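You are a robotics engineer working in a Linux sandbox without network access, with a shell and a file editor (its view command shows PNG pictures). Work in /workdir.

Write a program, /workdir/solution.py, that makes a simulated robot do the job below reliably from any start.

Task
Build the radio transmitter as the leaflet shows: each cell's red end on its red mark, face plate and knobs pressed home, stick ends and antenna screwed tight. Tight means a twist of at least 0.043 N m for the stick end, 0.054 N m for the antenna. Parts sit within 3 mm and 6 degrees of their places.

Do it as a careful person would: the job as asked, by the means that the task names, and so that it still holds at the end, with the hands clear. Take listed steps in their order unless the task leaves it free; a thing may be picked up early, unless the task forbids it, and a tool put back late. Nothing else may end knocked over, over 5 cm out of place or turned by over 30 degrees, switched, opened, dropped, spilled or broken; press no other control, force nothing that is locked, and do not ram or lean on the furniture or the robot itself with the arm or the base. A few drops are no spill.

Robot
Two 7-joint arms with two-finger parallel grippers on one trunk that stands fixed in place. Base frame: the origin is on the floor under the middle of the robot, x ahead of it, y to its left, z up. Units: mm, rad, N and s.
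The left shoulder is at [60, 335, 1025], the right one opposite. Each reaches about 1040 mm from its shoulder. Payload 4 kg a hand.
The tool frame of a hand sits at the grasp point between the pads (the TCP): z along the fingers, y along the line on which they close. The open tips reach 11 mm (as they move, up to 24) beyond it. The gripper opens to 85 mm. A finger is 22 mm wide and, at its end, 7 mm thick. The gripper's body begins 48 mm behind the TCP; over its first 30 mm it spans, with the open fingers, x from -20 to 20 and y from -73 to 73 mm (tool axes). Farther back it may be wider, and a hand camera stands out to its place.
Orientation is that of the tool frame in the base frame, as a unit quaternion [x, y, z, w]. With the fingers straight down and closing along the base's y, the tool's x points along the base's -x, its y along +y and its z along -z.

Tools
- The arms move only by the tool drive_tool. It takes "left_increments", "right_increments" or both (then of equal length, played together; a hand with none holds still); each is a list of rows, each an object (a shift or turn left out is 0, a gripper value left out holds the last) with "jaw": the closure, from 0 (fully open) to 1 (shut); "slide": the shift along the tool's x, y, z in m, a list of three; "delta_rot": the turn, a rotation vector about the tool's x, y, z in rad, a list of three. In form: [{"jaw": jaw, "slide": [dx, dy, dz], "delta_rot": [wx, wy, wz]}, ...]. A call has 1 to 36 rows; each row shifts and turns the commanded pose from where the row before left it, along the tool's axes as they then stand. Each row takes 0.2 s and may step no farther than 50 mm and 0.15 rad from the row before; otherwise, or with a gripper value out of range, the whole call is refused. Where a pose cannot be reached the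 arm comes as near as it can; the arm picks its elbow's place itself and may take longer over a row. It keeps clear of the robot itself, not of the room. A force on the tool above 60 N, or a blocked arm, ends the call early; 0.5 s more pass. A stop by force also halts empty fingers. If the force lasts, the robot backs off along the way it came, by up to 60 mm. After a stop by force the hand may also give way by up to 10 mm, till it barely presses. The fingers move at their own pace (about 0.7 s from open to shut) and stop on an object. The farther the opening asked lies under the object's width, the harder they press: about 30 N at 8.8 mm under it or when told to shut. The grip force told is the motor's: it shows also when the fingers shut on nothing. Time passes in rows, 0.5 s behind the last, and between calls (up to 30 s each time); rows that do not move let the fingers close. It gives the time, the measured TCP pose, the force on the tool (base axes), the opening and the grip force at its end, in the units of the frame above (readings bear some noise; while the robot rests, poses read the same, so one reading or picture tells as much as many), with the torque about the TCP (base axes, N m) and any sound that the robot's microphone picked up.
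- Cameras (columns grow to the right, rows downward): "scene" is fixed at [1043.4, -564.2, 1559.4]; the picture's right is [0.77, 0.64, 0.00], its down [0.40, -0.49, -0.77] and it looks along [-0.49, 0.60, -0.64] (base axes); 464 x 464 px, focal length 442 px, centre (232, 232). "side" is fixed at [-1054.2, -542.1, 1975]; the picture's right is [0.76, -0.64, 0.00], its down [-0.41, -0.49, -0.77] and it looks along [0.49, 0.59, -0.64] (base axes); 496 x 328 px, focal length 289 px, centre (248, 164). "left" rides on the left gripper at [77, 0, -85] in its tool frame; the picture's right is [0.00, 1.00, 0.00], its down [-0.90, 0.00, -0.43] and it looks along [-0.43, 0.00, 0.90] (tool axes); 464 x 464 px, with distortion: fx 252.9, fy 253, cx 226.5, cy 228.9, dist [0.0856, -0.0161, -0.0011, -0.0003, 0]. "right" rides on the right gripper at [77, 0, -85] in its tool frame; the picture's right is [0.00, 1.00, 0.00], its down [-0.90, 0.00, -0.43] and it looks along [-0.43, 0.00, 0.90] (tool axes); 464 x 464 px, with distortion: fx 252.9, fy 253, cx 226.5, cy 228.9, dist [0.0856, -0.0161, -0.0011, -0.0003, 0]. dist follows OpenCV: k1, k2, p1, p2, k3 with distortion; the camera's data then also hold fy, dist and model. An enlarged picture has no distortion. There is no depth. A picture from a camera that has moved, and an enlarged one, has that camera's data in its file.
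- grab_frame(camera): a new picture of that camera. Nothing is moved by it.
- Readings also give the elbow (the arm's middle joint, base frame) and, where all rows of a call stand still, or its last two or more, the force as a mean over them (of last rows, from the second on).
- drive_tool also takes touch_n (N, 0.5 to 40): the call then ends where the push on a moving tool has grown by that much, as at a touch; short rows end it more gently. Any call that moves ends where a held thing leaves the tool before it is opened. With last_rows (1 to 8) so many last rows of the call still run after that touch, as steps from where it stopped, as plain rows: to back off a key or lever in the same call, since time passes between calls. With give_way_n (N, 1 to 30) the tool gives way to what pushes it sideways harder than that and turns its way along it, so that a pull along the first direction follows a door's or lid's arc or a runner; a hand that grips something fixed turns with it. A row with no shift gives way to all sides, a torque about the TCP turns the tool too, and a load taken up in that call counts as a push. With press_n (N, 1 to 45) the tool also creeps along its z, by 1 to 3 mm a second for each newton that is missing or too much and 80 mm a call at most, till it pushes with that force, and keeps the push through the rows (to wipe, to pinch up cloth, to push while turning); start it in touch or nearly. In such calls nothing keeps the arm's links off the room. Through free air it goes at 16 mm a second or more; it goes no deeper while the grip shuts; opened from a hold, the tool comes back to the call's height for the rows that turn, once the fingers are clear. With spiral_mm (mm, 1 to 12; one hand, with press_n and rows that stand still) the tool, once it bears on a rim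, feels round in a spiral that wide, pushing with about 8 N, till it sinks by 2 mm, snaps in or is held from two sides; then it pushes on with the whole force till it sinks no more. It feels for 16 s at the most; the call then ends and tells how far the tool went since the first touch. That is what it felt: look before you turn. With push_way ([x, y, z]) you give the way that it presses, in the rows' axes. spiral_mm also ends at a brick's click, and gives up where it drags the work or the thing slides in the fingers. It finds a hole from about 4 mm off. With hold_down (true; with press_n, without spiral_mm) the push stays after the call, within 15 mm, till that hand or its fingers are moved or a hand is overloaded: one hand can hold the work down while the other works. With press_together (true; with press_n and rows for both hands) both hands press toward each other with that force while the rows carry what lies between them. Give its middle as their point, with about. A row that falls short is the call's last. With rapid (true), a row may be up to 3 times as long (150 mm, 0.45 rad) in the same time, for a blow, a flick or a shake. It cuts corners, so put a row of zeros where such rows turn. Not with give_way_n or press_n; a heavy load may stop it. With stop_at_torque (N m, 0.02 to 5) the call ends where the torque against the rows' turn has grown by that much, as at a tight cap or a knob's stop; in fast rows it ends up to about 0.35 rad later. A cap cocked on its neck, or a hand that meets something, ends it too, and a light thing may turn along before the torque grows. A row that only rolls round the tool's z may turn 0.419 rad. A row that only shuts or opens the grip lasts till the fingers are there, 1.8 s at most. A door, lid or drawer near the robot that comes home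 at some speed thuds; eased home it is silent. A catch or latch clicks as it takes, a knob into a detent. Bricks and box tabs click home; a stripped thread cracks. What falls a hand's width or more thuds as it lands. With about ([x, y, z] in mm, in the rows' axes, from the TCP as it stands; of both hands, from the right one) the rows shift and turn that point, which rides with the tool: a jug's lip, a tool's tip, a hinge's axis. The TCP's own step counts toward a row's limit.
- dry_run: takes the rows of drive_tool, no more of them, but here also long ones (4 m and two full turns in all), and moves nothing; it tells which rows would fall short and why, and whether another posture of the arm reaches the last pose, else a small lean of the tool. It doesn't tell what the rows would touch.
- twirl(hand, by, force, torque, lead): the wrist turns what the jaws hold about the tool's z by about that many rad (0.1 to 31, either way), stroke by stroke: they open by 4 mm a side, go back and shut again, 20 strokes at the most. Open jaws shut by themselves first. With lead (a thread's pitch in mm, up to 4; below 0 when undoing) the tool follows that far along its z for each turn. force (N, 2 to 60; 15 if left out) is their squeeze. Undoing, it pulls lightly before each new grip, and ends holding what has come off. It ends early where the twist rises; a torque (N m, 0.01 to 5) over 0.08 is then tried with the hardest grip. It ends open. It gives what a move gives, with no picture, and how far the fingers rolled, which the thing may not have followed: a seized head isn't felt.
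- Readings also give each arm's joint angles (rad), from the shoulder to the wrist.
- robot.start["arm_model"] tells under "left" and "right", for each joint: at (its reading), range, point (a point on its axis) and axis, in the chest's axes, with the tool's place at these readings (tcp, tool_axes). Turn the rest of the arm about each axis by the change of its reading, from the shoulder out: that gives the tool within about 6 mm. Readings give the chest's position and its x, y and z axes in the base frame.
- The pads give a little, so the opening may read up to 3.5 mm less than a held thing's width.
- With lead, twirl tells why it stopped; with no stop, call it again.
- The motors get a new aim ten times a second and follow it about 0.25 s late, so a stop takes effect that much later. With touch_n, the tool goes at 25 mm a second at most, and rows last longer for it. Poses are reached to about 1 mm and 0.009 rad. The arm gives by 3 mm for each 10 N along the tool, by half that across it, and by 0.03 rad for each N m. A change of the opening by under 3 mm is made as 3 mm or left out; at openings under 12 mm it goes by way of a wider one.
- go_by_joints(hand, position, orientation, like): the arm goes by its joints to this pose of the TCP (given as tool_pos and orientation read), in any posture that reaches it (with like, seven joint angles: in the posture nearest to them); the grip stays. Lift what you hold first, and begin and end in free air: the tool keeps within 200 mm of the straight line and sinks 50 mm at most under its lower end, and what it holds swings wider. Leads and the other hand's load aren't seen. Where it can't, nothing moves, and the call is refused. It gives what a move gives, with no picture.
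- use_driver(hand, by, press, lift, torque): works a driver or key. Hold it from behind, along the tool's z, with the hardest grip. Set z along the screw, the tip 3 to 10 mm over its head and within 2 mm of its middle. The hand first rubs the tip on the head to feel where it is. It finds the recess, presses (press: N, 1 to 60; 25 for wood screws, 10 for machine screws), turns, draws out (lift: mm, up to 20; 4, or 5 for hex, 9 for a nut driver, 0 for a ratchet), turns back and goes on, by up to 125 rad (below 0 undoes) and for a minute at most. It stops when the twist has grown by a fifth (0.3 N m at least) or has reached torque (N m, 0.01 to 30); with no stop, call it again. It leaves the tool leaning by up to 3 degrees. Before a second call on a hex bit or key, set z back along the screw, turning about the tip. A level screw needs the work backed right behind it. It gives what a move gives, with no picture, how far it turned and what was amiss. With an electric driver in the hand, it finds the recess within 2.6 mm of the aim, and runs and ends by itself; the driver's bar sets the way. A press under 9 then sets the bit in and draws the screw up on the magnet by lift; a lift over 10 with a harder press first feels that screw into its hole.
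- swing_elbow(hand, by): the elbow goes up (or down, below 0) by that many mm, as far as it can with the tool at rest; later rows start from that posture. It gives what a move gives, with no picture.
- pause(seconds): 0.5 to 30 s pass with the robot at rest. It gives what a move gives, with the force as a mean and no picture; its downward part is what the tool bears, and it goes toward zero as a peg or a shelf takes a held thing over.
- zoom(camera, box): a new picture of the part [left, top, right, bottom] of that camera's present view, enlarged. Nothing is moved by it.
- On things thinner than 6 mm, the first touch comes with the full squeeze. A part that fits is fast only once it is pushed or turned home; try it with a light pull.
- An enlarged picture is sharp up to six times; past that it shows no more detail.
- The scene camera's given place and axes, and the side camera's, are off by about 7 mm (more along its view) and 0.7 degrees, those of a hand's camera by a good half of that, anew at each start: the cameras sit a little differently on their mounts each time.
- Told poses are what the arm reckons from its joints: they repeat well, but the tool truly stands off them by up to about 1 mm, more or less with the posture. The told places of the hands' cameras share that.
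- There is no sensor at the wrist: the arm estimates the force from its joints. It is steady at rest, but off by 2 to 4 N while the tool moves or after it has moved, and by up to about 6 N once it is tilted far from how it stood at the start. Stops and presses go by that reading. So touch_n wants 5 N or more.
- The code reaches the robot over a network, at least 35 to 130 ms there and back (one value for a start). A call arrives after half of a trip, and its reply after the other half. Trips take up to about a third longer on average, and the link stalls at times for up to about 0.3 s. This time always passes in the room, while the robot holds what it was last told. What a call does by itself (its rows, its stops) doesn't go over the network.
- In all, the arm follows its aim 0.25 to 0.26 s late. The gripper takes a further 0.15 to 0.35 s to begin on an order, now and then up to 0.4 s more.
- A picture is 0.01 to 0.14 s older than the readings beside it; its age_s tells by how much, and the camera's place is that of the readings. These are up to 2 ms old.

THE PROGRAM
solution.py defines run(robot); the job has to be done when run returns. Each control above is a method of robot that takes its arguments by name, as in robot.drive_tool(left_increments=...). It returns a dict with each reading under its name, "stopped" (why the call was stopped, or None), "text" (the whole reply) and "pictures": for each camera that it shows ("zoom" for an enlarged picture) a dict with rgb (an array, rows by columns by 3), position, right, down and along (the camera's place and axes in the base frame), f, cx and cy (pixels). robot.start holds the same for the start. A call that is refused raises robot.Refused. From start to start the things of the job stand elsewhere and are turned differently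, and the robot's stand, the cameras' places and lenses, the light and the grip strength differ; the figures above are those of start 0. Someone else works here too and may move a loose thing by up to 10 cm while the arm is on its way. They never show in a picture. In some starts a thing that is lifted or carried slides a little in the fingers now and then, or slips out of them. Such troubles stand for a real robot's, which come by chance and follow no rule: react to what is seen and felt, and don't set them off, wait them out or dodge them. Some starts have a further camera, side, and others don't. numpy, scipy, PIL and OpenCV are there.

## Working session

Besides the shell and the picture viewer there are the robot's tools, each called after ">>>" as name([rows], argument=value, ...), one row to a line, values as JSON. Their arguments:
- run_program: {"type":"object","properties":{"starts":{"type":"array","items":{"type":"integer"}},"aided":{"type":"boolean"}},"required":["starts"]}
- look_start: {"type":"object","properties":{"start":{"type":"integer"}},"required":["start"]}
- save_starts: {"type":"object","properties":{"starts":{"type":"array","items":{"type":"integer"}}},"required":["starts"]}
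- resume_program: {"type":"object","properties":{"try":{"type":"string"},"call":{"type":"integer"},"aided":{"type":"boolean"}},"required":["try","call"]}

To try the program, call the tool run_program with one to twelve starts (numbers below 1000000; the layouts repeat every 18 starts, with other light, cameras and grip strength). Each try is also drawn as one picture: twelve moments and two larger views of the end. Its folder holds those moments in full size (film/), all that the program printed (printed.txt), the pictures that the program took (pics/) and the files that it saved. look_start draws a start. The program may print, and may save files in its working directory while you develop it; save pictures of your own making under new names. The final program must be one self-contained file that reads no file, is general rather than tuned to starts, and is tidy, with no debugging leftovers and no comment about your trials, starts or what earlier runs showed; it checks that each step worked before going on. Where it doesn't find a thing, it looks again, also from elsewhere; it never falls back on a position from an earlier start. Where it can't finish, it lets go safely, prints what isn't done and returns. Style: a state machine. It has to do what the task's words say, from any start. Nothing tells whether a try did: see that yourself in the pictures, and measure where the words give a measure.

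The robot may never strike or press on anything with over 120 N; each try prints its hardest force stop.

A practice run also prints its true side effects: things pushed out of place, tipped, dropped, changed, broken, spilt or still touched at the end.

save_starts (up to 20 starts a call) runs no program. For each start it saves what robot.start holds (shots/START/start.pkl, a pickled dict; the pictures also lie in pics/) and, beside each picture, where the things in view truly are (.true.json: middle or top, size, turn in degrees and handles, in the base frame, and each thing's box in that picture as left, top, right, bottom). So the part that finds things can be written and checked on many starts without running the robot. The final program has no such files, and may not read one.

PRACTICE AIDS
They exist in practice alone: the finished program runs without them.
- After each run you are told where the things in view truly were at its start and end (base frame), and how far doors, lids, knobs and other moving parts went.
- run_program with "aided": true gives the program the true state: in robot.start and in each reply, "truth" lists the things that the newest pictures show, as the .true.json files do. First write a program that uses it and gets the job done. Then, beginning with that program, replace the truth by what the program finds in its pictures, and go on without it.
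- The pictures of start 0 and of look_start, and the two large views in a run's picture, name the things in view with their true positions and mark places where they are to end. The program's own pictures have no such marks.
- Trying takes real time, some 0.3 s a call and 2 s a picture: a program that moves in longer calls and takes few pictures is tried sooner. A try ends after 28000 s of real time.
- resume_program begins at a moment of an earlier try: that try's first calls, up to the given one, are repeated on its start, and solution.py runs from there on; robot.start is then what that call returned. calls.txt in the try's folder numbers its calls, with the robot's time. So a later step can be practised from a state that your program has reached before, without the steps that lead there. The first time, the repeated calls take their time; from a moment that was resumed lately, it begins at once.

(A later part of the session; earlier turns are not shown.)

>>> run_program(starts=[54,55,56,57,58,68,66,65,71,69,62,61], aided=true)

```text
start 54: the program ran to its end; ended at 1340 s after 603 calls; force stops 0; side effects: none; picture: runs/024_start54/film.png
truly, at the start (base frame, mm): stick gimbal middle [528.0, -151.0, 778.0], turned 56.0 degrees; stick gimbal middle [765.0, -220.0, 778.0], turned -94.0 degrees; radio module middle [705.0, -270.0, 762.0], turned -6.0 degrees; display module middle [689.0, -192.0, 765.0], turned -43.0 degrees; round cell middle [570.0, -204.0, 761.0], turned 0.0 degrees; round cell middle [570.0, -266.0, 761.0], turned -180.0 degrees; stick end middle [609.0, -127.0, 759.0], turned 28.0 degrees; stick end middle [660.0, -277.0, 759.0], turned 163.0 degrees; trim knob middle [534.0, 237.0, 760.0], turned 114.0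 degrees; trim knob middle [597.0, 191.0, 760.0], turned 18.0 degrees; face plate middle [710.0, 200.0, 774.0], turned -90.0 degrees; menu knob middle [565.0, 22.0, 760.0], turned 162.0 degrees; antenna middle [780.0, -277.0, 796.0], turned -90.0 degrees; transmitter case middle [685.0, -5.0, 775.0], turned -90.0 degrees; transmitter building board middle [665.0, -5.0, 752.0], turned -90.0 degrees; gear grease jar middle [590.0, 370.0, 769.0], turned -90.0 degrees
truly, at the end (base frame, mm): stick gimbal middle [715.0, -53.0, 782.0], turned -1.0 degrees; stick gimbal middle [715.0, 41.0, 782.0], turned 89.0 degrees; radio module middle [715.0, -5.0, 766.0], turned -91.0 degrees; display module middle [620.0, 1.0, 769.0], turned -91.0 degrees; stick end middle [715.0, 41.0, 811.0], turned -144.0 degrees; stick end middle [715.0, -53.0, 811.0], turned 102.0 degrees; trim knob middle [757.0, -68.0, 797.0], turned 177.0 degrees; trim knob middle [759.0, 56.0, 797.0], turned -72.0 degrees; face plate middle [685.0, -5.0, 795.0], turned -91.0 degrees; menu knob middle [620.0, -66.0, 797.0], turned 22.0 degrees; antenna middle [759.0, -6.0, 832.0], turned 2.0 degrees; gear grease jar middle [590.0, 370.0, 769.0], turned -90.0 degrees; folded teal t-shirt middle [638.0, -435.0, 771.0], turned -89.0 degrees; canopy polish bottle middle [665.0, 370.0, 789.0], turned -90.0 degrees; folded teal t-shirt middle [647.0, -442.0, 750.0], turned -91.0 degrees; red towel middle [680.0, 537.0, 763.0], its own corners [[632.0, 520.0, 745.0], [622.0, 455.0, 746.0], [742.0, 552.0, 745.0], [727.0, 639.0, 752.0]], 21% lying open
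pick: the fingers did not close on the cell
inspect: the cell is not where it was
The transmitter is built.

start 55: the program ran to its end; ended at 1267 s after 562 calls; force stops 0; side effects: none; picture: runs/024_start55/film.png
truly, at the start (base frame, mm): stick gimbal middle [736.0, -82.0, 778.0], turned 32.0 degrees; stick gimbal middle [806.0, -167.0, 778.0], turned -31.0 degrees; radio module middle [726.0, -208.0, 762.0], turned -30.0 degrees; display module middle [699.0, -144.0, 765.0], turned -8.0 degrees; round cell middle [570.0, -154.0, 761.0], turned 0.0 degrees; round cell middle [570.0, -216.0, 761.0], turned -180.0 degrees; stick end middle [565.0, 0.0, 759.0], turned 52.0 degrees; stick end middle [533.0, -118.0, 759.0], turned 107.0 degrees; trim knob middle [529.0, 323.0, 760.0], turned -123.0 degrees; trim knob middle [592.0, 187.0, 760.0], turned -162.0 degrees; face plate middle [710.0, 250.0, 774.0], turned -90.0 degrees; menu knob middle [533.0, 108.0, 760.0], turned -136.0 degrees; antenna middle [780.0, -227.0, 796.0], turned -90.0 degrees; folded teal t-shirt middle [638.0, -385.0, 771.0], turned -89.0 degrees; transmitter case middle [685.0, 45.0, 775.0], turned -90.0 degrees; transmitter building board middle [665.0, 45.0, 752.0], turned -90.0 degrees
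truly, at the end (base frame, mm): stick gimbal middle [716.0, 92.0, 782.0], turned 89.0 degrees; stick gimbal middle [716.0, -2.0, 782.0], turned -1.0 degrees; radio module middle [716.0, 45.0, 766.0], turned 90.0 degrees; display module middle [621.0, 51.0, 769.0], turned -90.0 degrees; round cell middle [664.0, 85.0, 771.0], turned -90.0 degrees; round cell middle [664.0, 5.0, 771.0], turned -90.0 degrees; stick end middle [716.0, 92.0, 811.0], turned 69.0 degrees; stick end middle [716.0, -2.0, 811.0], turned -136.0 degrees; trim knob middle [758.0, -17.0, 797.0], turned 162.0 degrees; trim knob middle [759.0, 107.0, 797.0], turned 114.0 degrees; face plate middle [686.0, 46.0, 795.0], turned -90.0 degrees; menu knob middle [621.0, -16.0, 797.0], turned 19.0 degrees; antenna middle [760.0, 45.0, 832.0], turned -15.0 degrees; gear grease jar middle [590.0, 420.0, 769.0], turned -90.0 degrees; folded teal t-shirt middle [638.0, -385.0, 771.0], turned -89.0 degrees; canopy polish bottle middle [665.0, 420.0, 789.0], turned -90.0 degrees
The transmitter is built.

start 56: the program crashed; ended at 1528 s after 734 calls; force stops 0; side effects: none; picture: runs/024_start56/film.png
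truly, at the start (base frame, mm): stick gimbal middle [830.0, -77.0, 774.0], turned 131.0 degrees; stick gimbal middle [708.0, -202.0, 778.0], turned 155.0 degrees; radio module middle [632.0, -189.0, 762.0], turned 174.0 degrees; display module middle [700.0, -115.0, 765.0], turned -93.0 degrees; round cell middle [570.0, -154.0, 761.0], turned 0.0 degrees; round cell middle [570.0, -216.0, 761.0], turned -180.0 degrees; stick end middle [564.0, -64.0, 759.0], turned 66.0 degrees; stick end middle [801.0, -140.0, 759.0], turned 26.0 degrees; trim knob middle [537.0, 368.0, 748.0], turned 0.0 degrees; trim knob middle [528.0, 197.0, 760.0], turned 60.0 degrees; face plate middle [710.0, 250.0, 774.0], turned -90.0 degrees; menu knob middle [521.0, -2.0, 760.0], turned 96.0 degrees; antenna middle [780.0, -227.0, 796.0], turned -90.0 degrees; transmitter case middle [685.0, 45.0, 775.0], turned -90.0 degrees; transmitter building board middle [665.0, 45.0, 752.0], turned -90.0 degrees; gear grease jar middle [590.0, 420.0, 769.0], turned -90.0 degrees
truly, at the end (base frame, mm): stick gimbal middle [717.0, 93.0, 782.0], turned -180.0 degrees; stick gimbal middle [716.0, -1.0, 782.0], turned -91.0 degrees; radio module middle [716.0, 46.0, 766.0], turned 90.0 degrees; display module middle [621.0, 51.0, 769.0], turned -90.0 degrees; round cell middle [665.0, 87.0, 771.0], turned -90.0 degrees; round cell middle [665.0, 6.0, 771.0], turned -90.0 degrees; stick end middle [717.0, 93.0, 811.0], turned -132.0 degrees; stick end middle [716.0, -1.0, 811.0], turned -167.0 degrees; trim knob middle [759.0, -16.0, 797.0], turned -166.0 degrees; trim knob middle [759.0, 108.0, 797.0], turned -148.0 degrees; face plate middle [686.0, 46.0, 795.0], turned -90.0 degrees; menu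 knob middle [622.0, -16.0, 797.0], turned 97.0 degrees; antenna middle [760.0, 46.0, 832.0], turned -44.0 degrees; transmitter case middle [686.0, 46.0, 775.0], turned -90.0 degrees; transmitter building board middle [665.0, 45.0, 752.0], turned -90.0 degrees; folded teal t-shirt middle [638.0, -385.0, 771.0], turned -89.0 degrees
inspect: the cell is not where it was
carry: the right arm stopped in row 8 (right hand): the held thing left the tool; the commanded pose is now the measured one
recover: the cell is not where it was
carry: the left arm stopped in row 5 (left hand): the held thing left the tool; the commanded pose is now the measured one
recover: the face plate is not where it was
carry: the left arm stopped in row 16 (left hand): the held thing left the tool; the commanded pose is now the measured one
recover: the trim knob is not where it was
Traceback (most recent call last):
  File "solution.py", line 1918, in run
    try: _run(Recorder(robot))
         ~~~~^^^^^^^^^^^^^^^^^
  File "solution.py", line 1834, in run
    Job(robot).run()
    ~~~~~~~~~~~~~~^^
  File "solution.py", line 1465, in run
    state = getattr(self, state.name.lower())()
  File "solution.py", line 1878, in g
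    try: return f(s)
                ~^^^
  File "solution.py", line 1825, in finish
    action()
    ~~~~~~^^
  File "solution.py", line 1923, in recover
    if Dev.n>7: raise SystemError('dev limit')
                ^^^^^^^^^^^^^^^^^^^^^^^^^^^^^^
SystemError: dev limit

start 57: the program ran to its end; ended at 1332 s after 573 calls; force stops 0; side effects: none; picture: runs/024_start57/film.png
truly, at the start (base frame, mm): stick gimbal middle [835.0, 2.0, 773.0], turned 49.0 degrees; stick gimbal middle [792.0, -119.0, 778.0], turned 35.0 degrees; radio module middle [688.0, -192.0, 762.0], turned 41.0 degrees; display module middle [700.0, -115.0, 765.0], turned -93.0 degrees; round cell middle [570.0, -154.0, 761.0], turned 0.0 degrees; round cell middle [570.0, -216.0, 761.0], turned -180.0 degrees; stick end middle [582.0, -85.0, 759.0], turned -114.0 degrees; stick end middle [634.0, -241.0, 759.0], turned -17.0 degrees; trim knob middle [575.0, 340.0, 760.0], turned -30.0 degrees; trim knob middle [565.0, 252.0, 760.0], turned -90.0 degrees; face plate middle [710.0, 250.0, 774.0], turned -90.0 degrees; menu knob middle [556.0, 32.0, 760.0], turned 169.0 degrees; antenna middle [780.0, -227.0, 796.0], turned -90.0 degrees; transmitter case middle [685.0, 45.0, 775.0], turned -90.0 degrees; transmitter building board middle [665.0, 45.0, 752.0], turned -90.0 degrees; gear grease jar middle [590.0, 420.0, 769.0], turned -90.0 degrees
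truly, at the end (base frame, mm): stick gimbal middle [716.0, 90.0, 782.0], turned 0.0 degrees; stick gimbal middle [716.0, -3.0, 782.0], turned 90.0 degrees; radio module middle [716.0, 44.0, 766.0], turned 90.0 degrees; display module middle [621.0, 49.0, 769.0], turned -90.0 degrees; round cell middle [665.0, 83.0, 771.0], turned -90.0 degrees; round cell middle [665.0, 3.0, 771.0], turned -90.0 degrees; stick end middle [716.0, 90.0, 811.0], turned 55.0 degrees; stick end middle [716.0, -3.0, 811.0], turned -111.0 degrees; trim knob middle [759.0, -18.0, 797.0], turned -128.0 degrees; trim knob middle [759.0, 106.0, 797.0], turned -20.0 degrees; face plate middle [686.0, 44.0, 795.0], turned -90.0 degrees; menu knob middle [622.0, -18.0, 797.0], turned -41.0 degrees; antenna middle [760.0, 44.0, 832.0], turned -41.0 degrees; gear grease jar middle [590.0, 420.0, 769.0], turned -90.0 degrees; folded teal t-shirt middle [638.0, -385.0, 771.0], turned -89.0 degrees; canopy polish bottle middle [665.0, 420.0, 789.0], turned -90.0 degrees
The transmitter is built.

start 58: the program ran to its end; ended at 1398 s after 635 calls; force stops 0; side effects: none; picture: runs/024_start58/film.png
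truly, at the start (base frame, mm): stick gimbal middle [574.0, -102.0, 778.0], turned -99.0 degrees; stick gimbal middle [765.0, -170.0, 778.0], turned -94.0 degrees; radio module middle [652.0, -187.0, 762.0], turned -106.0 degrees; display module middle [658.0, -117.0, 765.0], turned 79.0 degrees; round cell middle [570.0, -154.0, 761.0], turned 0.0 degrees; round cell middle [570.0, -216.0, 761.0], turned -180.0 degrees; stick end middle [588.0, 204.0, 759.0], turned 175.0 degrees; stick end middle [833.0, -159.0, 747.0], turned -26.0 degrees; trim knob middle [522.0, 332.0, 760.0], turned 176.0 degrees; trim knob middle [523.0, 278.0, 760.0], turned -127.0 degrees; face plate middle [710.0, 250.0, 774.0], turned -90.0 degrees; menu knob middle [545.0, 186.0, 760.0], turned -54.0 degrees; antenna middle [780.0, -227.0, 796.0], turned -90.0 degrees; gear grease jar middle [590.0, 420.0, 769.0], turned -90.0 degrees; canopy polish bottle middle [665.0, 420.0, 789.0], turned -90.0 degrees; transmitter building board middle [665.0, 45.0, 752.0], turned -90.0 degrees
truly, at the end (base frame, mm): stick gimbal middle [715.0, 92.0, 782.0], turned -91.0 degrees; stick gimbal middle [714.0, -2.0, 782.0], turned -91.0 degrees; radio module middle [715.0, 45.0, 766.0], turned -90.0 degrees; display module middle [620.0, 50.0, 769.0], turned 89.0 degrees; round cell middle [664.0, 84.0, 771.0], turned -91.0 degrees; round cell middle [664.0, 5.0, 771.0], turned -91.0 degrees; stick end middle [715.0, 92.0, 811.0], turned 84.0 degrees; stick end middle [714.0, -2.0, 811.0], turned -156.0 degrees; trim knob middle [757.0, -18.0, 797.0], turned 101.0 degrees; trim knob middle [759.0, 106.0, 797.0], turned -124.0 degrees; face plate middle [685.0, 45.0, 795.0], turned -91.0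 degrees; menu knob middle [620.0, -16.0, 797.0], turned 154.0 degrees; antenna middle [759.0, 44.0, 832.0], turned -14.0 degrees; gear grease jar middle [590.0, 420.0, 769.0], turned -90.0 degrees; folded teal t-shirt middle [638.0, -385.0, 771.0], turned -89.0 degrees; canopy polish bottle middle [665.0, 420.0, 789.0], turned -90.0 degrees
insert: the stick end does not go in
pick: the antenna is not where it was
pick: the antenna is not where it was
The transmitter is built.

start 68: the program ran to its end; ended at 1283 s after 596 calls; force stops 0; side effects: none; picture: runs/024_start68/film.png
truly, at the start (base frame, mm): stick gimbal middle [550.0, -74.0, 778.0], turned -57.0 degrees; stick gimbal middle [643.0, -244.0, 778.0], turned -92.0 degrees; radio module middle [705.0, -270.0, 762.0], turned -6.0 degrees; display module middle [700.0, -165.0, 765.0], turned -93.0 degrees; round cell middle [570.0, -204.0, 761.0], turned 0.0 degrees; round cell middle [570.0, -266.0, 761.0], turned -180.0 degrees; stick end middle [537.0, 150.0, 759.0], turned -146.0 degrees; stick end middle [806.0, -174.0, 759.0], turned 52.0 degrees; trim knob middle [529.0, 236.0, 760.0], turned 139.0 degrees; trim knob middle [588.0, 112.0, 760.0], turned -91.0 degrees; face plate middle [710.0, 200.0, 774.0], turned -90.0 degrees; menu knob middle [530.0, 10.0, 760.0], turned 140.0 degrees; antenna middle [780.0, -277.0, 796.0], turned -90.0 degrees; folded teal t-shirt middle [638.0, -435.0, 771.0], turned -89.0 degrees; transmitter building board middle [665.0, -5.0, 752.0], turned -90.0 degrees; transmitter case middle [685.0, -5.0, 775.0], turned -90.0 degrees
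truly, at the end (base frame, mm): stick gimbal middle [715.0, 41.0, 782.0], turned 89.0 degrees; stick gimbal middle [714.0, -52.0, 782.0], turned -1.0 degrees; radio module middle [715.0, -5.0, 766.0], turned -91.0 degrees; display module middle [620.0, 1.0, 769.0], turned -91.0 degrees; round cell middle [665.0, 36.0, 771.0], turned -91.0 degrees; round cell middle [664.0, -46.0, 771.0], turned -91.0 degrees; stick end middle [715.0, 41.0, 811.0], turned -179.0 degrees; stick end middle [714.0, -52.0, 811.0], turned 29.0 degrees; trim knob middle [757.0, -68.0, 797.0], turned -104.0 degrees; trim knob middle [759.0, 56.0, 797.0], turned -122.0 degrees; face plate middle [685.0, -5.0, 795.0], turned -91.0 degrees; menu knob middle [620.0, -66.0, 797.0], turned 45.0 degrees; antenna middle [759.0, -6.0, 832.0], turned -26.0 degrees; gear grease jar middle [590.0, 370.0, 769.0], turned -90.0 degrees; folded teal t-shirt middle [638.0, -435.0, 771.0], turned -89.0 degrees; canopy polish bottle middle [665.0, 370.0, 789.0], turned -90.0 degrees
inspect: the stick end is not where it was
pick: the fingers did not close on the trim knob
inspect: the trim knob is not where it was
The transmitter is built.

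start 66: the program crashed; ended at 1639 s after 744 calls; force stops 0; side effects: none; picture: runs/024_start66/film.png
truly, at the start (base frame, mm): stick gimbal middle [522.0, -43.0, 778.0], turned 109.0 degrees; stick gimbal middle [782.0, -265.0, 778.0], turned 56.0 degrees; radio module middle [705.0, -320.0, 762.0], turned -6.0 degrees; display module middle [696.0, -256.0, 765.0], turned 170.0 degrees; round cell middle [570.0, -254.0, 761.0], turned 0.0 degrees; round cell middle [570.0, -316.0, 761.0], turned -180.0 degrees; stick end middle [822.0, -191.0, 752.0], turned -126.0 degrees; stick end middle [633.0, -346.0, 759.0], turned -35.0 degrees; trim knob middle [558.0, 265.0, 748.0], turned -2.0 degrees; trim knob middle [533.0, -155.0, 760.0], turned 46.0 degrees; face plate middle [710.0, 150.0, 774.0], turned -90.0 degrees; menu knob middle [666.0, -171.0, 760.0], turned 103.0 degrees; antenna middle [780.0, -327.0, 796.0], turned -90.0 degrees; folded teal t-shirt middle [638.0, -485.0, 771.0], turned -89.0 degrees; transmitter case middle [685.0, -55.0, 775.0], turned -90.0 degrees; transmitter building board middle [665.0, -55.0, 752.0], turned -90.0 degrees
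truly, at the end (base frame, mm): stick gimbal middle [715.0, -8.0, 782.0], turned 90.0 degrees; stick gimbal middle [716.0, -102.0, 782.0], turned -180.0 degrees; radio module middle [716.0, -55.0, 766.0], turned -90.0 degrees; display module middle [620.0, -50.0, 769.0], turned -90.0 degrees; round cell middle [664.0, -14.0, 771.0], turned -90.0 degrees; round cell middle [665.0, -95.0, 771.0], turned -90.0 degrees; stick end middle [716.0, -102.0, 811.0], turned -103.0 degrees; trim knob middle [759.0, -117.0, 797.0], turned -169.0 degrees; trim knob middle [758.0, 7.0, 797.0], turned -47.0 degrees; face plate middle [686.0, -55.0, 795.0], turned -90.0 degrees; menu knob middle [622.0, -118.0, 797.0], turned -78.0 degrees; antenna middle [780.0, -327.0, 796.0], turned -90.0 degrees; folded teal t-shirt middle [638.0, -485.0, 771.0], turned -89.0 degrees; gear grease jar middle [590.0, 320.0, 769.0], turned -90.0 degrees; transmitter case middle [686.0, -55.0, 775.0], turned -90.0 degrees; folded teal t-shirt middle [647.0, -492.0, 750.0], turned -91.0 degrees
press: the trim knob does not snap in
insert: the trim knob does not go in
press: the trim knob does not snap in
insert: the trim knob does not go in
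press: the trim knob does not snap in
press: the trim knob does not snap in
inspect: the antenna is not where it was
inspect: the antenna is not where it was
Traceback (most recent call last):
  File "solution.py", line 1918, in run
    try: _run(Recorder(robot))
         ~~~~^^^^^^^^^^^^^^^^^
  File "solution.py", line 1834, in run
    Job(robot).run()
    ~~~~~~~~~~~~~~^^
  File "solution.py", line 1465, in run
    state = getattr(self, state.name.lower())()
  File "solution.py", line 1923, in recover
    if Dev.n>7: raise SystemError('dev limit')
                ^^^^^^^^^^^^^^^^^^^^^^^^^^^^^^
SystemError: dev limit

start 65: the program ran to its end; ended at 1263 s after 564 calls; force stops 0; side effects: none; picture: runs/024_start65/film.png
truly, at the start (base frame, mm): stick gimbal middle [839.0, 60.0, 772.0], turned 16.0 degrees; stick gimbal middle [765.0, -170.0, 778.0], turned -94.0 degrees; radio module middle [718.0, -118.0, 762.0], turned 95.0 degrees; display module middle [700.0, -160.0, 765.0], turned 176.0 degrees; round cell middle [570.0, -154.0, 761.0], turned 0.0 degrees; round cell middle [570.0, -216.0, 761.0], turned -180.0 degrees; stick end middle [540.0, -39.0, 759.0], turned -38.0 degrees; stick end middle [605.0, -120.0, 759.0], turned -124.0 degrees; trim knob middle [535.0, 318.0, 760.0], turned -173.0 degrees; trim knob middle [557.0, 283.0, 760.0], turned 158.0 degrees; face plate middle [710.0, 250.0, 774.0], turned -90.0 degrees; menu knob middle [557.0, 81.0, 760.0], turned 52.0 degrees; antenna middle [780.0, -227.0, 796.0], turned -90.0 degrees; gear grease jar middle [590.0, 420.0, 769.0], turned -90.0 degrees; transmitter building board middle [665.0, 45.0, 752.0], turned -90.0 degrees; transmitter case middle [685.0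, 45.0, 775.0], turned -90.0 degrees
truly, at the end (base frame, mm): stick gimbal middle [715.0, 93.0, 782.0], turned 89.0 degrees; stick gimbal middle [715.0, -1.0, 782.0], turned -1.0 degrees; radio module middle [714.0, 46.0, 766.0], turned 90.0 degrees; display module middle [620.0, 51.0, 769.0], turned 89.0 degrees; round cell middle [665.0, 86.0, 771.0], turned -90.0 degrees; round cell middle [664.0, 5.0, 771.0], turned -90.0 degrees; stick end middle [715.0, 93.0, 811.0], turned 176.0 degrees; stick end middle [715.0, -1.0, 811.0], turned -114.0 degrees; trim knob middle [758.0, -16.0, 797.0], turned 101.0 degrees; trim knob middle [758.0, 108.0, 797.0], turned 120.0 degrees; face plate middle [685.0, 46.0, 795.0], turned -90.0 degrees; menu knob middle [621.0, -16.0, 797.0], turned 29.0 degrees; antenna middle [759.0, 46.0, 832.0], turned -56.0 degrees; gear grease jar middle [590.0, 420.0, 769.0], turned -90.0 degrees; folded teal t-shirt middle [638.0, -385.0, 771.0], turned -89.0 degrees; canopy polish bottle middle [665.0, 420.0, 789.0], turned -90.0 degrees
carry: the antenna does not sit in the fingers as it should
The transmitter is built.

start 71: the program ran to its end; ended at 1261 s after 566 calls; force stops 0; side effects: none; picture: runs/024_start71/film.png
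truly, at the start (base frame, mm): stick gimbal middle [503.0, 42.0, 774.0], turned -23.0 degrees; stick gimbal middle [794.0, -75.0, 778.0], turned -168.0 degrees; radio module middle [705.0, -170.0, 762.0], turned -6.0 degrees; display module middle [700.0, -65.0, 765.0], turned -93.0 degrees; round cell middle [570.0, -104.0, 761.0], turned 0.0 degrees; round cell middle [570.0, -166.0, 761.0], turned -180.0 degrees; stick end middle [589.0, -37.0, 759.0], turned 83.0 degrees; stick end middle [657.0, -158.0, 759.0], turned -100.0 degrees; trim knob middle [589.0, 383.0, 760.0], turned 97.0 degrees; trim knob middle [548.0, 205.0, 760.0], turned -107.0 degrees; face plate middle [710.0, 300.0, 774.0], turned -90.0 degrees; menu knob middle [526.0, 100.0, 760.0], turned 79.0 degrees; antenna middle [780.0, -177.0, 796.0], turned -90.0 degrees; transmitter case middle [685.0, 95.0, 775.0], turned -90.0 degrees; transmitter building board middle [665.0, 95.0, 752.0], turned -90.0 degrees; folded teal t-shirt middle [638.0, -335.0, 771.0], turned -89.0 degrees
truly, at the end (base frame, mm): stick gimbal middle [714.0, 48.0, 782.0], turned 89.0 degrees; stick gimbal middle [715.0, 142.0, 782.0], turned 179.0 degrees; radio module middle [714.0, 95.0, 766.0], turned -91.0 degrees; display module middle [619.0, 100.0, 769.0], turned -91.0 degrees; round cell middle [665.0, 135.0, 771.0], turned -91.0 degrees; round cell middle [663.0, 55.0, 771.0], turned -91.0 degrees; stick end middle [715.0, 142.0, 811.0], turned 85.0 degrees; stick end middle [714.0, 48.0, 811.0], turned -142.0 degrees; trim knob middle [757.0, 32.0, 797.0], turned -5.0 degrees; trim knob middle [759.0, 156.0, 797.0], turned -143.0 degrees; face plate middle [685.0, 95.0, 795.0], turned -91.0 degrees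; menu knob middle [620.0, 34.0, 797.0], turned 103.0 degrees; antenna middle [759.0, 94.0, 832.0], turned -28.0 degrees; gear grease jar middle [590.0, 470.0, 769.0], turned -90.0 degrees; folded teal t-shirt middle [638.0, -335.0, 771.0], turned -89.0 degrees; canopy polish bottle middle [665.0, 470.0, 789.0], turned -90.0 degrees
The transmitter is built.

start 69: the program crashed; ended at 815 s after 472 calls; force stops 0; side effects: none; picture: runs/024_start69/film.png
truly, at the start (base frame, mm): stick gimbal middle [838.0, 21.0, 772.0], turned -106.0 degrees; stick gimbal middle [765.0, -170.0, 778.0], turned -94.0 degrees; radio module middle [704.0, -197.0, 762.0], turned -3.0 degrees; display module middle [700.0, -137.0, 765.0], turned -27.0 degrees; round cell middle [570.0, -154.0, 761.0], turned 0.0 degrees; round cell middle [570.0, -216.0, 761.0], turned -180.0 degrees; stick end middle [594.0, 159.0, 759.0], turned 127.0 degrees; stick end middle [643.0, -192.0, 759.0], turned 180.0 degrees; trim knob middle [550.0, 297.0, 760.0], turned 33.0 degrees; trim knob middle [521.0, 169.0, 760.0], turned -61.0 degrees; face plate middle [710.0, 250.0, 774.0], turned -90.0 degrees; menu knob middle [545.0, 224.0, 760.0], turned -111.0 degrees; antenna middle [780.0, -227.0, 796.0], turned -90.0 degrees; folded teal t-shirt middle [638.0, -385.0, 771.0], turned -89.0 degrees; folded teal t-shirt middle [647.0, -392.0, 750.0], turned -91.0 degrees; gear grease jar middle [590.0, 420.0, 769.0], turned -90.0 degrees
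truly, at the end (base frame, mm): stick gimbal middle [716.0, 91.0, 782.0], turned -90.0 degrees; stick gimbal middle [716.0, -3.0, 782.0], turned -90.0 degrees; radio module middle [716.0, 44.0, 766.0], turned 90.0 degrees; display module middle [621.0, 49.0, 769.0], turned -90.0 degrees; round cell middle [664.0, 84.0, 771.0], turned -90.0 degrees; round cell middle [665.0, 4.0, 771.0], turned -90.0 degrees; stick end middle [674.0, 236.0, 759.0], turned -115.0 degrees; stick end middle [643.0, -192.0, 759.0], turned 180.0 degrees; trim knob middle [550.0, 297.0, 760.0], turned 33.0 degrees; trim knob middle [521.0, 169.0, 760.0], turned -61.0 degrees; face plate middle [686.0, 44.0, 795.0], turned -90.0 degrees; menu knob middle [545.0, 224.0, 760.0], turned -111.0 degrees; antenna middle [780.0, -227.0, 796.0], turned -90.0 degrees; canopy polish bottle middle [665.0, 420.0, 789.0], turned -90.0 degrees; gear grease jar middle [590.0, 420.0, 769.0], turned -90.0 degrees; bearing oil bottle middle [740.0, 420.0, 780.0], turned -90.0 degrees
carry: the right arm stopped in row 7 (right hand): the held thing left the tool; the commanded pose is now the measured one
recover: the cell is not where it was
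carry: the stick end does not sit in the fingers as it should
recover: the stick end is not where it was
carry: the left arm stopped in row 5 (left hand): the held thing left the tool; the commanded pose is now the measured one
recover: the stick end is not where it was
pick: the fingers did not close on the stick end
pick: the fingers did not close on the stick end
Traceback (most recent call last):
  File "solution.py", line 1918, in run
    try: _run(Recorder(robot))
         ~~~~^^^^^^^^^^^^^^^^^
  File "solution.py", line 1834, in run
    Job(robot).run()
    ~~~~~~~~~~~~~~^^
  File "solution.py", line 1465, in run
    state = getattr(self, state.name.lower())()
  File "solution.py", line 1923, in recover
    if Dev.n>7: raise SystemError('dev limit')
                ^^^^^^^^^^^^^^^^^^^^^^^^^^^^^^
SystemError: dev limit

start 62: the program ran to its end; ended at 1527 s after 676 calls; force stops 0; side effects: none; picture: runs/024_start62/film.png
truly, at the start (base frame, mm): stick gimbal middle [830.0, -22.0, 774.0], turned 137.0 degrees; stick gimbal middle [710.0, -212.0, 778.0], turned -76.0 degrees; radio module middle [638.0, -233.0, 762.0], turned 133.0 degrees; display module middle [700.0, -115.0, 765.0], turned -93.0 degrees; round cell middle [570.0, -154.0, 761.0], turned 0.0 degrees; round cell middle [570.0, -216.0, 761.0], turned -180.0 degrees; stick end middle [623.0, -100.0, 759.0], turned -34.0 degrees; stick end middle [802.0, -158.0, 759.0], turned 6.0 degrees; trim knob middle [572.0, 328.0, 760.0], turned -180.0 degrees; trim knob middle [534.0, 37.0, 760.0], turned 29.0 degrees; face plate middle [710.0, 250.0, 774.0], turned -90.0 degrees; menu knob middle [542.0, 150.0, 760.0], turned 174.0 degrees; antenna middle [780.0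, -227.0, 796.0], turned -90.0 degrees; transmitter case middle [685.0, 45.0, 775.0], turned -90.0 degrees; transmitter building board middle [665.0, 45.0, 752.0], turned -90.0 degrees; folded teal t-shirt middle [638.0, -385.0, 771.0], turned -89.0 degrees
truly, at the end (base frame, mm): stick gimbal middle [714.0, 94.0, 782.0], turned -180.0 degrees; stick gimbal middle [714.0, -1.0, 782.0], turned 89.0 degrees; radio module middle [714.0, 47.0, 766.0], turned -90.0 degrees; display module middle [619.0, 51.0, 769.0], turned -90.0 degrees; round cell middle [662.0, 87.0, 771.0], turned -90.0 degrees; stick end middle [714.0, -1.0, 811.0], turned -119.0 degrees; stick end middle [714.0, 94.0, 811.0], turned 143.0 degrees; trim knob middle [757.0, -16.0, 797.0], turned 86.0 degrees; trim knob middle [757.0, 108.0, 797.0], turned -179.0 degrees; face plate middle [684.0, 46.0, 795.0], turned -90.0 degrees; menu knob middle [620.0, -16.0, 797.0], turned -46.0 degrees; antenna middle [758.0, 46.0, 832.0], turned -26.0 degrees; gear grease jar middle [590.0, 420.0, 769.0], turned -90.0 degrees; folded teal t-shirt middle [638.0, -385.0, 771.0], turned -89.0 degrees; canopy polish bottle middle [665.0, 420.0, 789.0], turned -90.0 degrees; folded teal t-shirt middle [647.0, -392.0, 750.0], turned -91.0 degrees
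carry: a move was refused: it found no way there; nothing moved
carry: a move was refused: it found no way there; nothing moved
inspect: the stick end is not where it was
The transmitter is built.

start 61: the program ran to its end; ended at 1435 s after 638 calls; force stops 0; side effects: none; picture: runs/024_start61/film.png
truly, at the start (base frame, mm): stick gimbal middle [530.0, 90.0, 778.0], turned 95.0 degrees; stick gimbal middle [765.0, -170.0, 778.0], turned -94.0 degrees; radio module middle [839.0, -155.0, 751.0], turned 15.0 degrees; display module middle [719.0, -225.0, 765.0], turned -12.0 degrees; round cell middle [570.0, -154.0, 761.0], turned 0.0 degrees; round cell middle [570.0, -216.0, 761.0], turned -180.0 degrees; stick end middle [507.0, 170.0, 747.0], turned -175.0 degrees; stick end middle [660.0, -184.0, 759.0], turned -138.0 degrees; trim knob middle [497.0, 309.0, 748.0], turned 90.0 degrees; trim knob middle [530.0, 269.0, 760.0], turned -173.0 degrees; face plate middle [710.0, 250.0, 774.0], turned -90.0 degrees; menu knob middle [842.0, 70.0, 748.0], turned 31.0 degrees; antenna middle [780.0, -227.0, 796.0], turned -90.0 degrees; folded teal t-shirt middle [638.0, -385.0, 771.0], turned -89.0 degrees; gear grease jar middle [590.0, 420.0, 769.0], turned -90.0 degrees; folded teal t-shirt middle [647.0, -392.0, 750.0], turned -91.0 degrees
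truly, at the end (base frame, mm): stick gimbal middle [715.0, 92.0, 782.0], turned -91.0 degrees; stick gimbal middle [714.0, -2.0, 782.0], turned -1.0 degrees; radio module middle [715.0, 45.0, 766.0], turned -91.0 degrees; display module middle [620.0, 51.0, 769.0], turned 89.0 degrees; round cell middle [664.0, 5.0, 771.0], turned -91.0 degrees; stick end middle [715.0, 92.0, 811.0], turned -31.0 degrees; stick end middle [714.0, -2.0, 811.0], turned -137.0 degrees; trim knob middle [757.0, -17.0, 797.0], turned -26.0 degrees; trim knob middle [759.0, 107.0, 797.0], turned -108.0 degrees; face plate middle [685.0, 45.0, 795.0], turned -91.0 degrees; menu knob middle [620.0, -16.0, 797.0], turned -61.0 degrees; antenna middle [759.0, 45.0, 832.0], turned -51.0 degrees; gear grease jar middle [590.0, 420.0, 769.0], turned -90.0 degrees; folded teal t-shirt middle [638.0, -385.0, 771.0], turned -89.0 degrees; canopy polish bottle middle [665.0, 420.0, 789.0], turned -90.0 degrees; folded teal t-shirt middle [647.0, -392.0, 750.0], turned -91.0 degrees
pick: the trim knob is not where it was
The transmitter is built.
```

```bash
cd /workdir && cat > dev/seg.sh <<'E'
#!/bin/sh
# seg.sh RUN FROMCALL TOCALL [full] : condensed log between two call numbers
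awk -v lo=$2 -v hi=$3 '/^[A-Z_]+ #/{c=substr($2,2)+0} c>=lo&&c<=hi' /workdir/runs/$1/log.txt | grep -vE '^(CHOOSE|PLAN|RECOVER)|JUMP|margins' | awk '/fit attempt/{n++; if(n>1) next} !/fit attempt/{n=0} {print}' | if [ -z "$4" ]; then grep -vE '^    \.[lr] n[0-9]+ .* w[0-9.]+ +$'; else cat; fi | sed -E 's/ +/ /g; s/\[ /[/g; s/the (left|right) tool went since the first touch//; s/stopped in row ([0-9]+) \((left|right) hand\): (.{22}).*/STOP\1 \3/' | cut -c1-${W:-150}
E
chmod +x dev/seg.sh; grep -n -E '^(INSERT|PRESS).*trim' runs/024_start66/log.txt | cut -d: -f2 | tr '\n' ';'; echo; dev/seg.sh 024_start66 540 680
```

```text
INSERT #477 t1117 trim knob;INSERT #505 t1170 trim knob;PRESS #518 t1197 trim knob;INSERT #538 t1237 trim knob;INSERT #569 t1302 trim knob;PRESS #582 t1333 trim knob;INSERT #599 t1365 trim knob;INSERT #629 t1416 trim knob;PRESS #642 t1442 trim knob;INSERT #659 t1474 trim knob;PRESS #671 t1498 trim knob;INSERT #711 t1590 trim knob;
 .r n5 [748.9 -136.2 828.7] e[0.4 -0.3 0.7] a0.2 F[1.3 0.2 0.8] w17.2 touch=7 
 .r n8 [748.7 -136.2 817.2] e[0.2 -0.3 0.2] a0.2 F[1.1 1. 0.8] w17.2 touch=5 
INSPECT #553 t1268 trim knob
 ways trim knob 2 0.95 [753.1 -126.4 796.9] y-111.3 t0.0 TRUE d[0.1 1.6 0.9] y-115 t90
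 move trim knob right w16 gap5.0 c2.2 seat=True lean 13>13 take[750.8 -130.4 819.8] put[754.4 -116.8 820.1]
PICK #557 t1274 trim knob
 fit pick trim knob sup 0.81 d[-1.5 -3.6 0. ] r[-0.1 -0. 1. ] TRUE d[-1.4 -1.9 0.9] y-115 t90
 .r n7 [749.3 -133.4 819.6] e[-0.1 0.6 -0.2] a0.2 F[0.9 0.6 -1.1] w26.4 touch=7 
CARRY #563 t1290 trim knob
 fit attempt trim knob sup 0.81 d[0.3 -0.1 -1.1] r[0.8 4.5 0. ] TRUE d[-2.6 1. -1.2] y172 t91
 fit locate_case face plate sup 1.00 d[-2.1 1.3 -0.2] r[0. 0. -0.1] TRUE d[-0.3 0.7 -0.5] y-90 t0
 fit attempt trim knob sup 0.71 d[0.7 -0.1 -0.4] r[0.6 3. 0. ] TRUE d[-2.4 0.7 -2. ] y172 t92
 fit locate_case face plate sup 1.00 d[0.3 -0.1 -0. ] r[-0. 0. -0.1] TRUE d[-0.1 0.6 -0.5] y-90 t0
INSERT #569 t1302 trim knob
 .r n10 [749.1 -115. 828.3] e[0.5 0. 8.6] a0.1 F[-0.8 0.6 1.4] w16.8 touch=6 STOP8 the force on the tool 
 .r n5 [749.3 -115.1 828.1] e[0.2 -0.1 -0.2] a0.4 F[-2.7 0.3 7.6] w16.8 press=8 
 .r n5 [755.4 -121.4 817.4] e[6.1 -6.3 -10.7] a3.7 F[-1.8 0.3 1.5] w16.8 press=12 spira=4 : [5.9, -6.4, -10.3] | STOP5 it sank and bears agai
 .r n5 [757.6 -120.8 816.7] e[2.2 0.6 -0.7] a1.2 F[-9.3 -2.7 25.8] w16.8 press=27 
 .r n5 [759.2 -120.6 815. ] e[1.6 0.2 -1.7] a1.3 F[-12.4 -3.9 29. ] w16.8 press=35 
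PRESS #582 t1333 trim knob
 .r n11 [759.9 -117.3 825.4] e[0.2 -0.2 0.3] a0.2 F[-0.7 1. 1.4] w0.0 touch=6 
 SETBACK the trim knob does not snap in
INSPECT #586 t1345 trim knob
 ways trim knob 2 0.97 [771.2 -123.3 796.8] y162.6 t0.0 TRUE d[-0.8 0.7 0.8] y167 t90
 move trim knob right w16 gap5.0 c0.9 seat=True lean 13>13 take[767.4 -122.4 816.7] put[753. -115.7 816.9]
PICK #590 t1351 trim knob
 fit pick trim knob sup 0.80 d[-0.1 -0.3 -0. ] r[0. 0. -0.4] TRUE d[-0.9 0.4 0.8] y167 t90
 .r n8 [767.6 -122.8 816.2] e[0.3 -0.1 -0.5] a0.2 F[-0.1 0.9 1.5] w26.0 touch=7 
CARRY #596 t1362 trim knob
 fit attempt trim knob sup 0.61 d[0.6 -0.1 -1. ] r[-0.1 -0.5 -0. ] TRUE d[-0.7 0.7 -0.4] y166 t89
 fit locate_case face plate sup 0.56 d[1. -0.3 0. ] r[-0. 0. 0.8] TRUE d[-1.1 0.1 -0.4] y-90 t0
INSERT #599 t1365 trim knob
 .r n10 [754.6 -115.4 826.7] e[-0.2 -0. 9.6] a0.2 F[-2.1 0.3 2.7] w16.8 touch=6 STOP8 the force on the tool 
 .r n5 [754.7 -115.3 826.7] e[0.1 0.1 0. ] a0.3 F[-4. -0.4 7.5] w16.8 press=8 
 .r n5 [756.9 -106.1 826.3] e[2.2 9.2 -0.4] a0.2 F[-4.8 -0.8 9. ] w17.2 press=12 spira=4 : [2.0, 9.2, -0.2]
 SETBACK the trim knob does not go in
 .r n5 [767. -122.8 826.1] e[-0.3 -0.1 -0.6] a0.3 F[-0.8 -0.4 0.5] w17.2 touch=7 
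 .r n8 [767.2 -122.3 816.1] e[-0.1 0.4 0.4] a0.4 F[-2. 0.9 2.2] w17.2 touch=5 
INSPECT #612 t1390 trim knob
 ways trim knob 2 0.97 [770.9 -123.8 796.8] y160.7 t0.0 TRUE d[-0.1 0.2 0.8] y166 t90
 move trim knob right w16 gap5.0 c1.8 seat=True lean 26>26 take[763.6 -118.6 818.2] put[750.2 -113.2 818.4]
PICK #616 t1396 trim knob
 fit pick trim knob sup 0.88 d[-0.4 -0.1 0. ] r[0. -0. -2.7] TRUE d[-0.5 0. 0.9] y166 t90
 .r n8 [762.9 -118.4 817.1] e[-0.5 0. -1.1] a0.2 F[-0.1 -0.8 1. ] w25.6 touch=7 
CARRY #624 t1412 trim knob
 fit attempt trim knob sup 0.61 d[0.1 0.2 -0.6] r[0.5 2. 0. ] TRUE d[-4.3 1.7 0.1] y163 t90
 fit locate_case face plate sup 0.78 d[-0.9 0.8 0.1] r[-0. -0. -0.3] TRUE d[-1. 1. -0.3] y-90 t0
 fit attempt trim knob sup 0.76 d[-0. 0.1 -0.1] r[0.1 0.4 -0. ] TRUE d[-1.5 1.1 1.3] y162 t90
 fit locate_case face plate sup 0.74 d[0.3 0.1 -0.1] r[0. -0. 0.] TRUE d[-0.7 1.1 -0.4] y-90 t0
INSERT #629 t1416 trim knob
 .r n7 [741.5 -109.5 824.2] e[-0.1 0.4 8. ] a0.3 F[-1.4 0.1 0.5] w16.8 touch=6 STOP7 the force on the tool 
 .r n5 [741.8 -109.6 824. ] e[0.3 -0.1 -0.2] a0.5 F[-4.7 -1.3 8.6] w16.8 press=8 
 .r n5 [748.4 -116.7 813.4] e[6.6 -7.1 -10.6] a2.1 F[-0.5 -1. 2.7] w16.8 press=12 spira=4 : [6.6, -7.4, -10.4] | STOP5 it sank and bears agai
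 .r n5 [750.2 -116.5 812.8] e[2. 0.2 -3.8] a1.1 F[-12.2 -3.2 25.9] w16.8 press=27 
 .r n5 [749.9 -116.3 812.6] e[-0.3 0.2 -0.2] a1.1 F[-17. -3.8 32.6] w16.8 press=35 
PRESS #642 t1442 trim knob
 .r n11 [761.2 -115.2 825.9] e[0.6 0.6 0.8] a0.1 F[-0.7 -0.6 1.4] w0.0 touch=6 
 SETBACK the trim knob does not snap in
INSPECT #646 t1450 trim knob
 ways trim knob 2 0.91 [768.3 -122.8 796.8] y179.6 t0.0 TRUE d[-1.7 1.2 0.8] y150 t87
 move trim knob right w16 gap5.0 c1.9 seat=True lean 13>13 take[765.1 -120.5 816.8] put[754.1 -114. 817. ]
PICK #650 t1456 trim knob
 fit pick trim knob sup 0.76 d[-1.9 1.4 -0. ] r[0. 0. -0.3] TRUE d[-3.6 2.6 0.8] y150 t87
 .r n8 [763.3 -119.4 818. ] e[0.1 -0.3 1.3] a0.2 F[-0.8 0.5 1.1] w26.0 touch=7 
CARRY #656 t1471 trim knob
 fit attempt trim knob sup 0.72 d[0.4 -0.2 -1.2] r[1.2 3. -0. ] TRUE d[-3.3 2.4 -1.3] y149 t87
 fit locate_case face plate sup 1.00 d[1.1 -0.3 -0. ] r[-0. 0. -0.] TRUE d[-0.6 0.8 -0.5] y-90 t0
INSERT #659 t1474 trim knob
 .r n10 [754. -113.5 827.8] e[-0. 0.3 8.9] a0.2 F[0. -0.1 1.2] w17.2 touch=6 STOP9 the force on the tool 
 .r n5 [754. -113.5 827.7] e[0. -0. -0.1] a0.3 F[-2.5 -0.9 8.3] w17.2 press=8 
 .r n5 [760.6 -111.2 817.1] e[6.6 2.3 -10.6] a1.7 F[1.2 -0.4 1.2] w17.2 press=12 spira=4 : [6.3, 2.4, -10.3] | STOP5 it sank and bears agai
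 .r n5 [762.4 -111. 816.7] e[1.8 0.2 -0.4] a1.1 F[-9.2 -3.3 25.1] w17.2 press=27 
 .r n5 [763. -111.1 816.2] e[0.6 -0.1 -0.5] a0.9 F[-14.8 -4.6 31.1] w16.8 press=35 
PRESS #671 t1498 trim knob
 .r n12 [762.2 -116. 827.3] e[0.4 0. 2.2] a0.2 F[-0.4 0.9 3.9] w0.0 touch=6 
 SETBACK the trim knob does not snap in
INSPECT #675 t1510 trim knob
 ways trim knob 2 0.86 [769.5 -114. 796.8] y-169.2 t0.0 TRUE d[-2.5 2. 0.8] y150 t87
 ways trim knob 2 1.09 [771.7 -115. 796.5] y-23.6 t90.1 ; 1.09 [771.7 -115. 796.5] y156.4 t89.9 TRUE d[-0.3 1. 0.5] y150 t87
 ways trim knob 3 1.12 [771.8 -115. 796.5] y154.9 t89.9 TRUE d[-0.2 1. 0.5] y150 t87
```

```bash
cd /workdir && wc -l src/* && ls && cat dev/build.sh && cat dev/limit.py
```

```text
  114 src/a_base.py
  265 src/b_view.py
  166 src/c_product.py
  230 src/d_arm.py
  199 src/e_bench.py
  208 src/f_plan.py
  200 src/g_crew.py
  452 src/h_job.py
 1834 total
__pycache__
bench
dev
pics
runs
shots
solution.py
src
src_v1
src_v2
start0
v
#!/bin/sh
cd /workdir; if [ "$1" = final ]; then cat src/*.py > solution.py; else cat src/*.py dev/wrap.py $1 > solution.py; fi; python -m py_compile solution.py && wc -l solution.py
_rec=Job.recover
def recover(s):
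    Dev.n=getattr(Dev,'n',0)+1
    if Dev.n>7: raise SystemError('dev limit')
    return _rec(s)
Job.recover=recover
```

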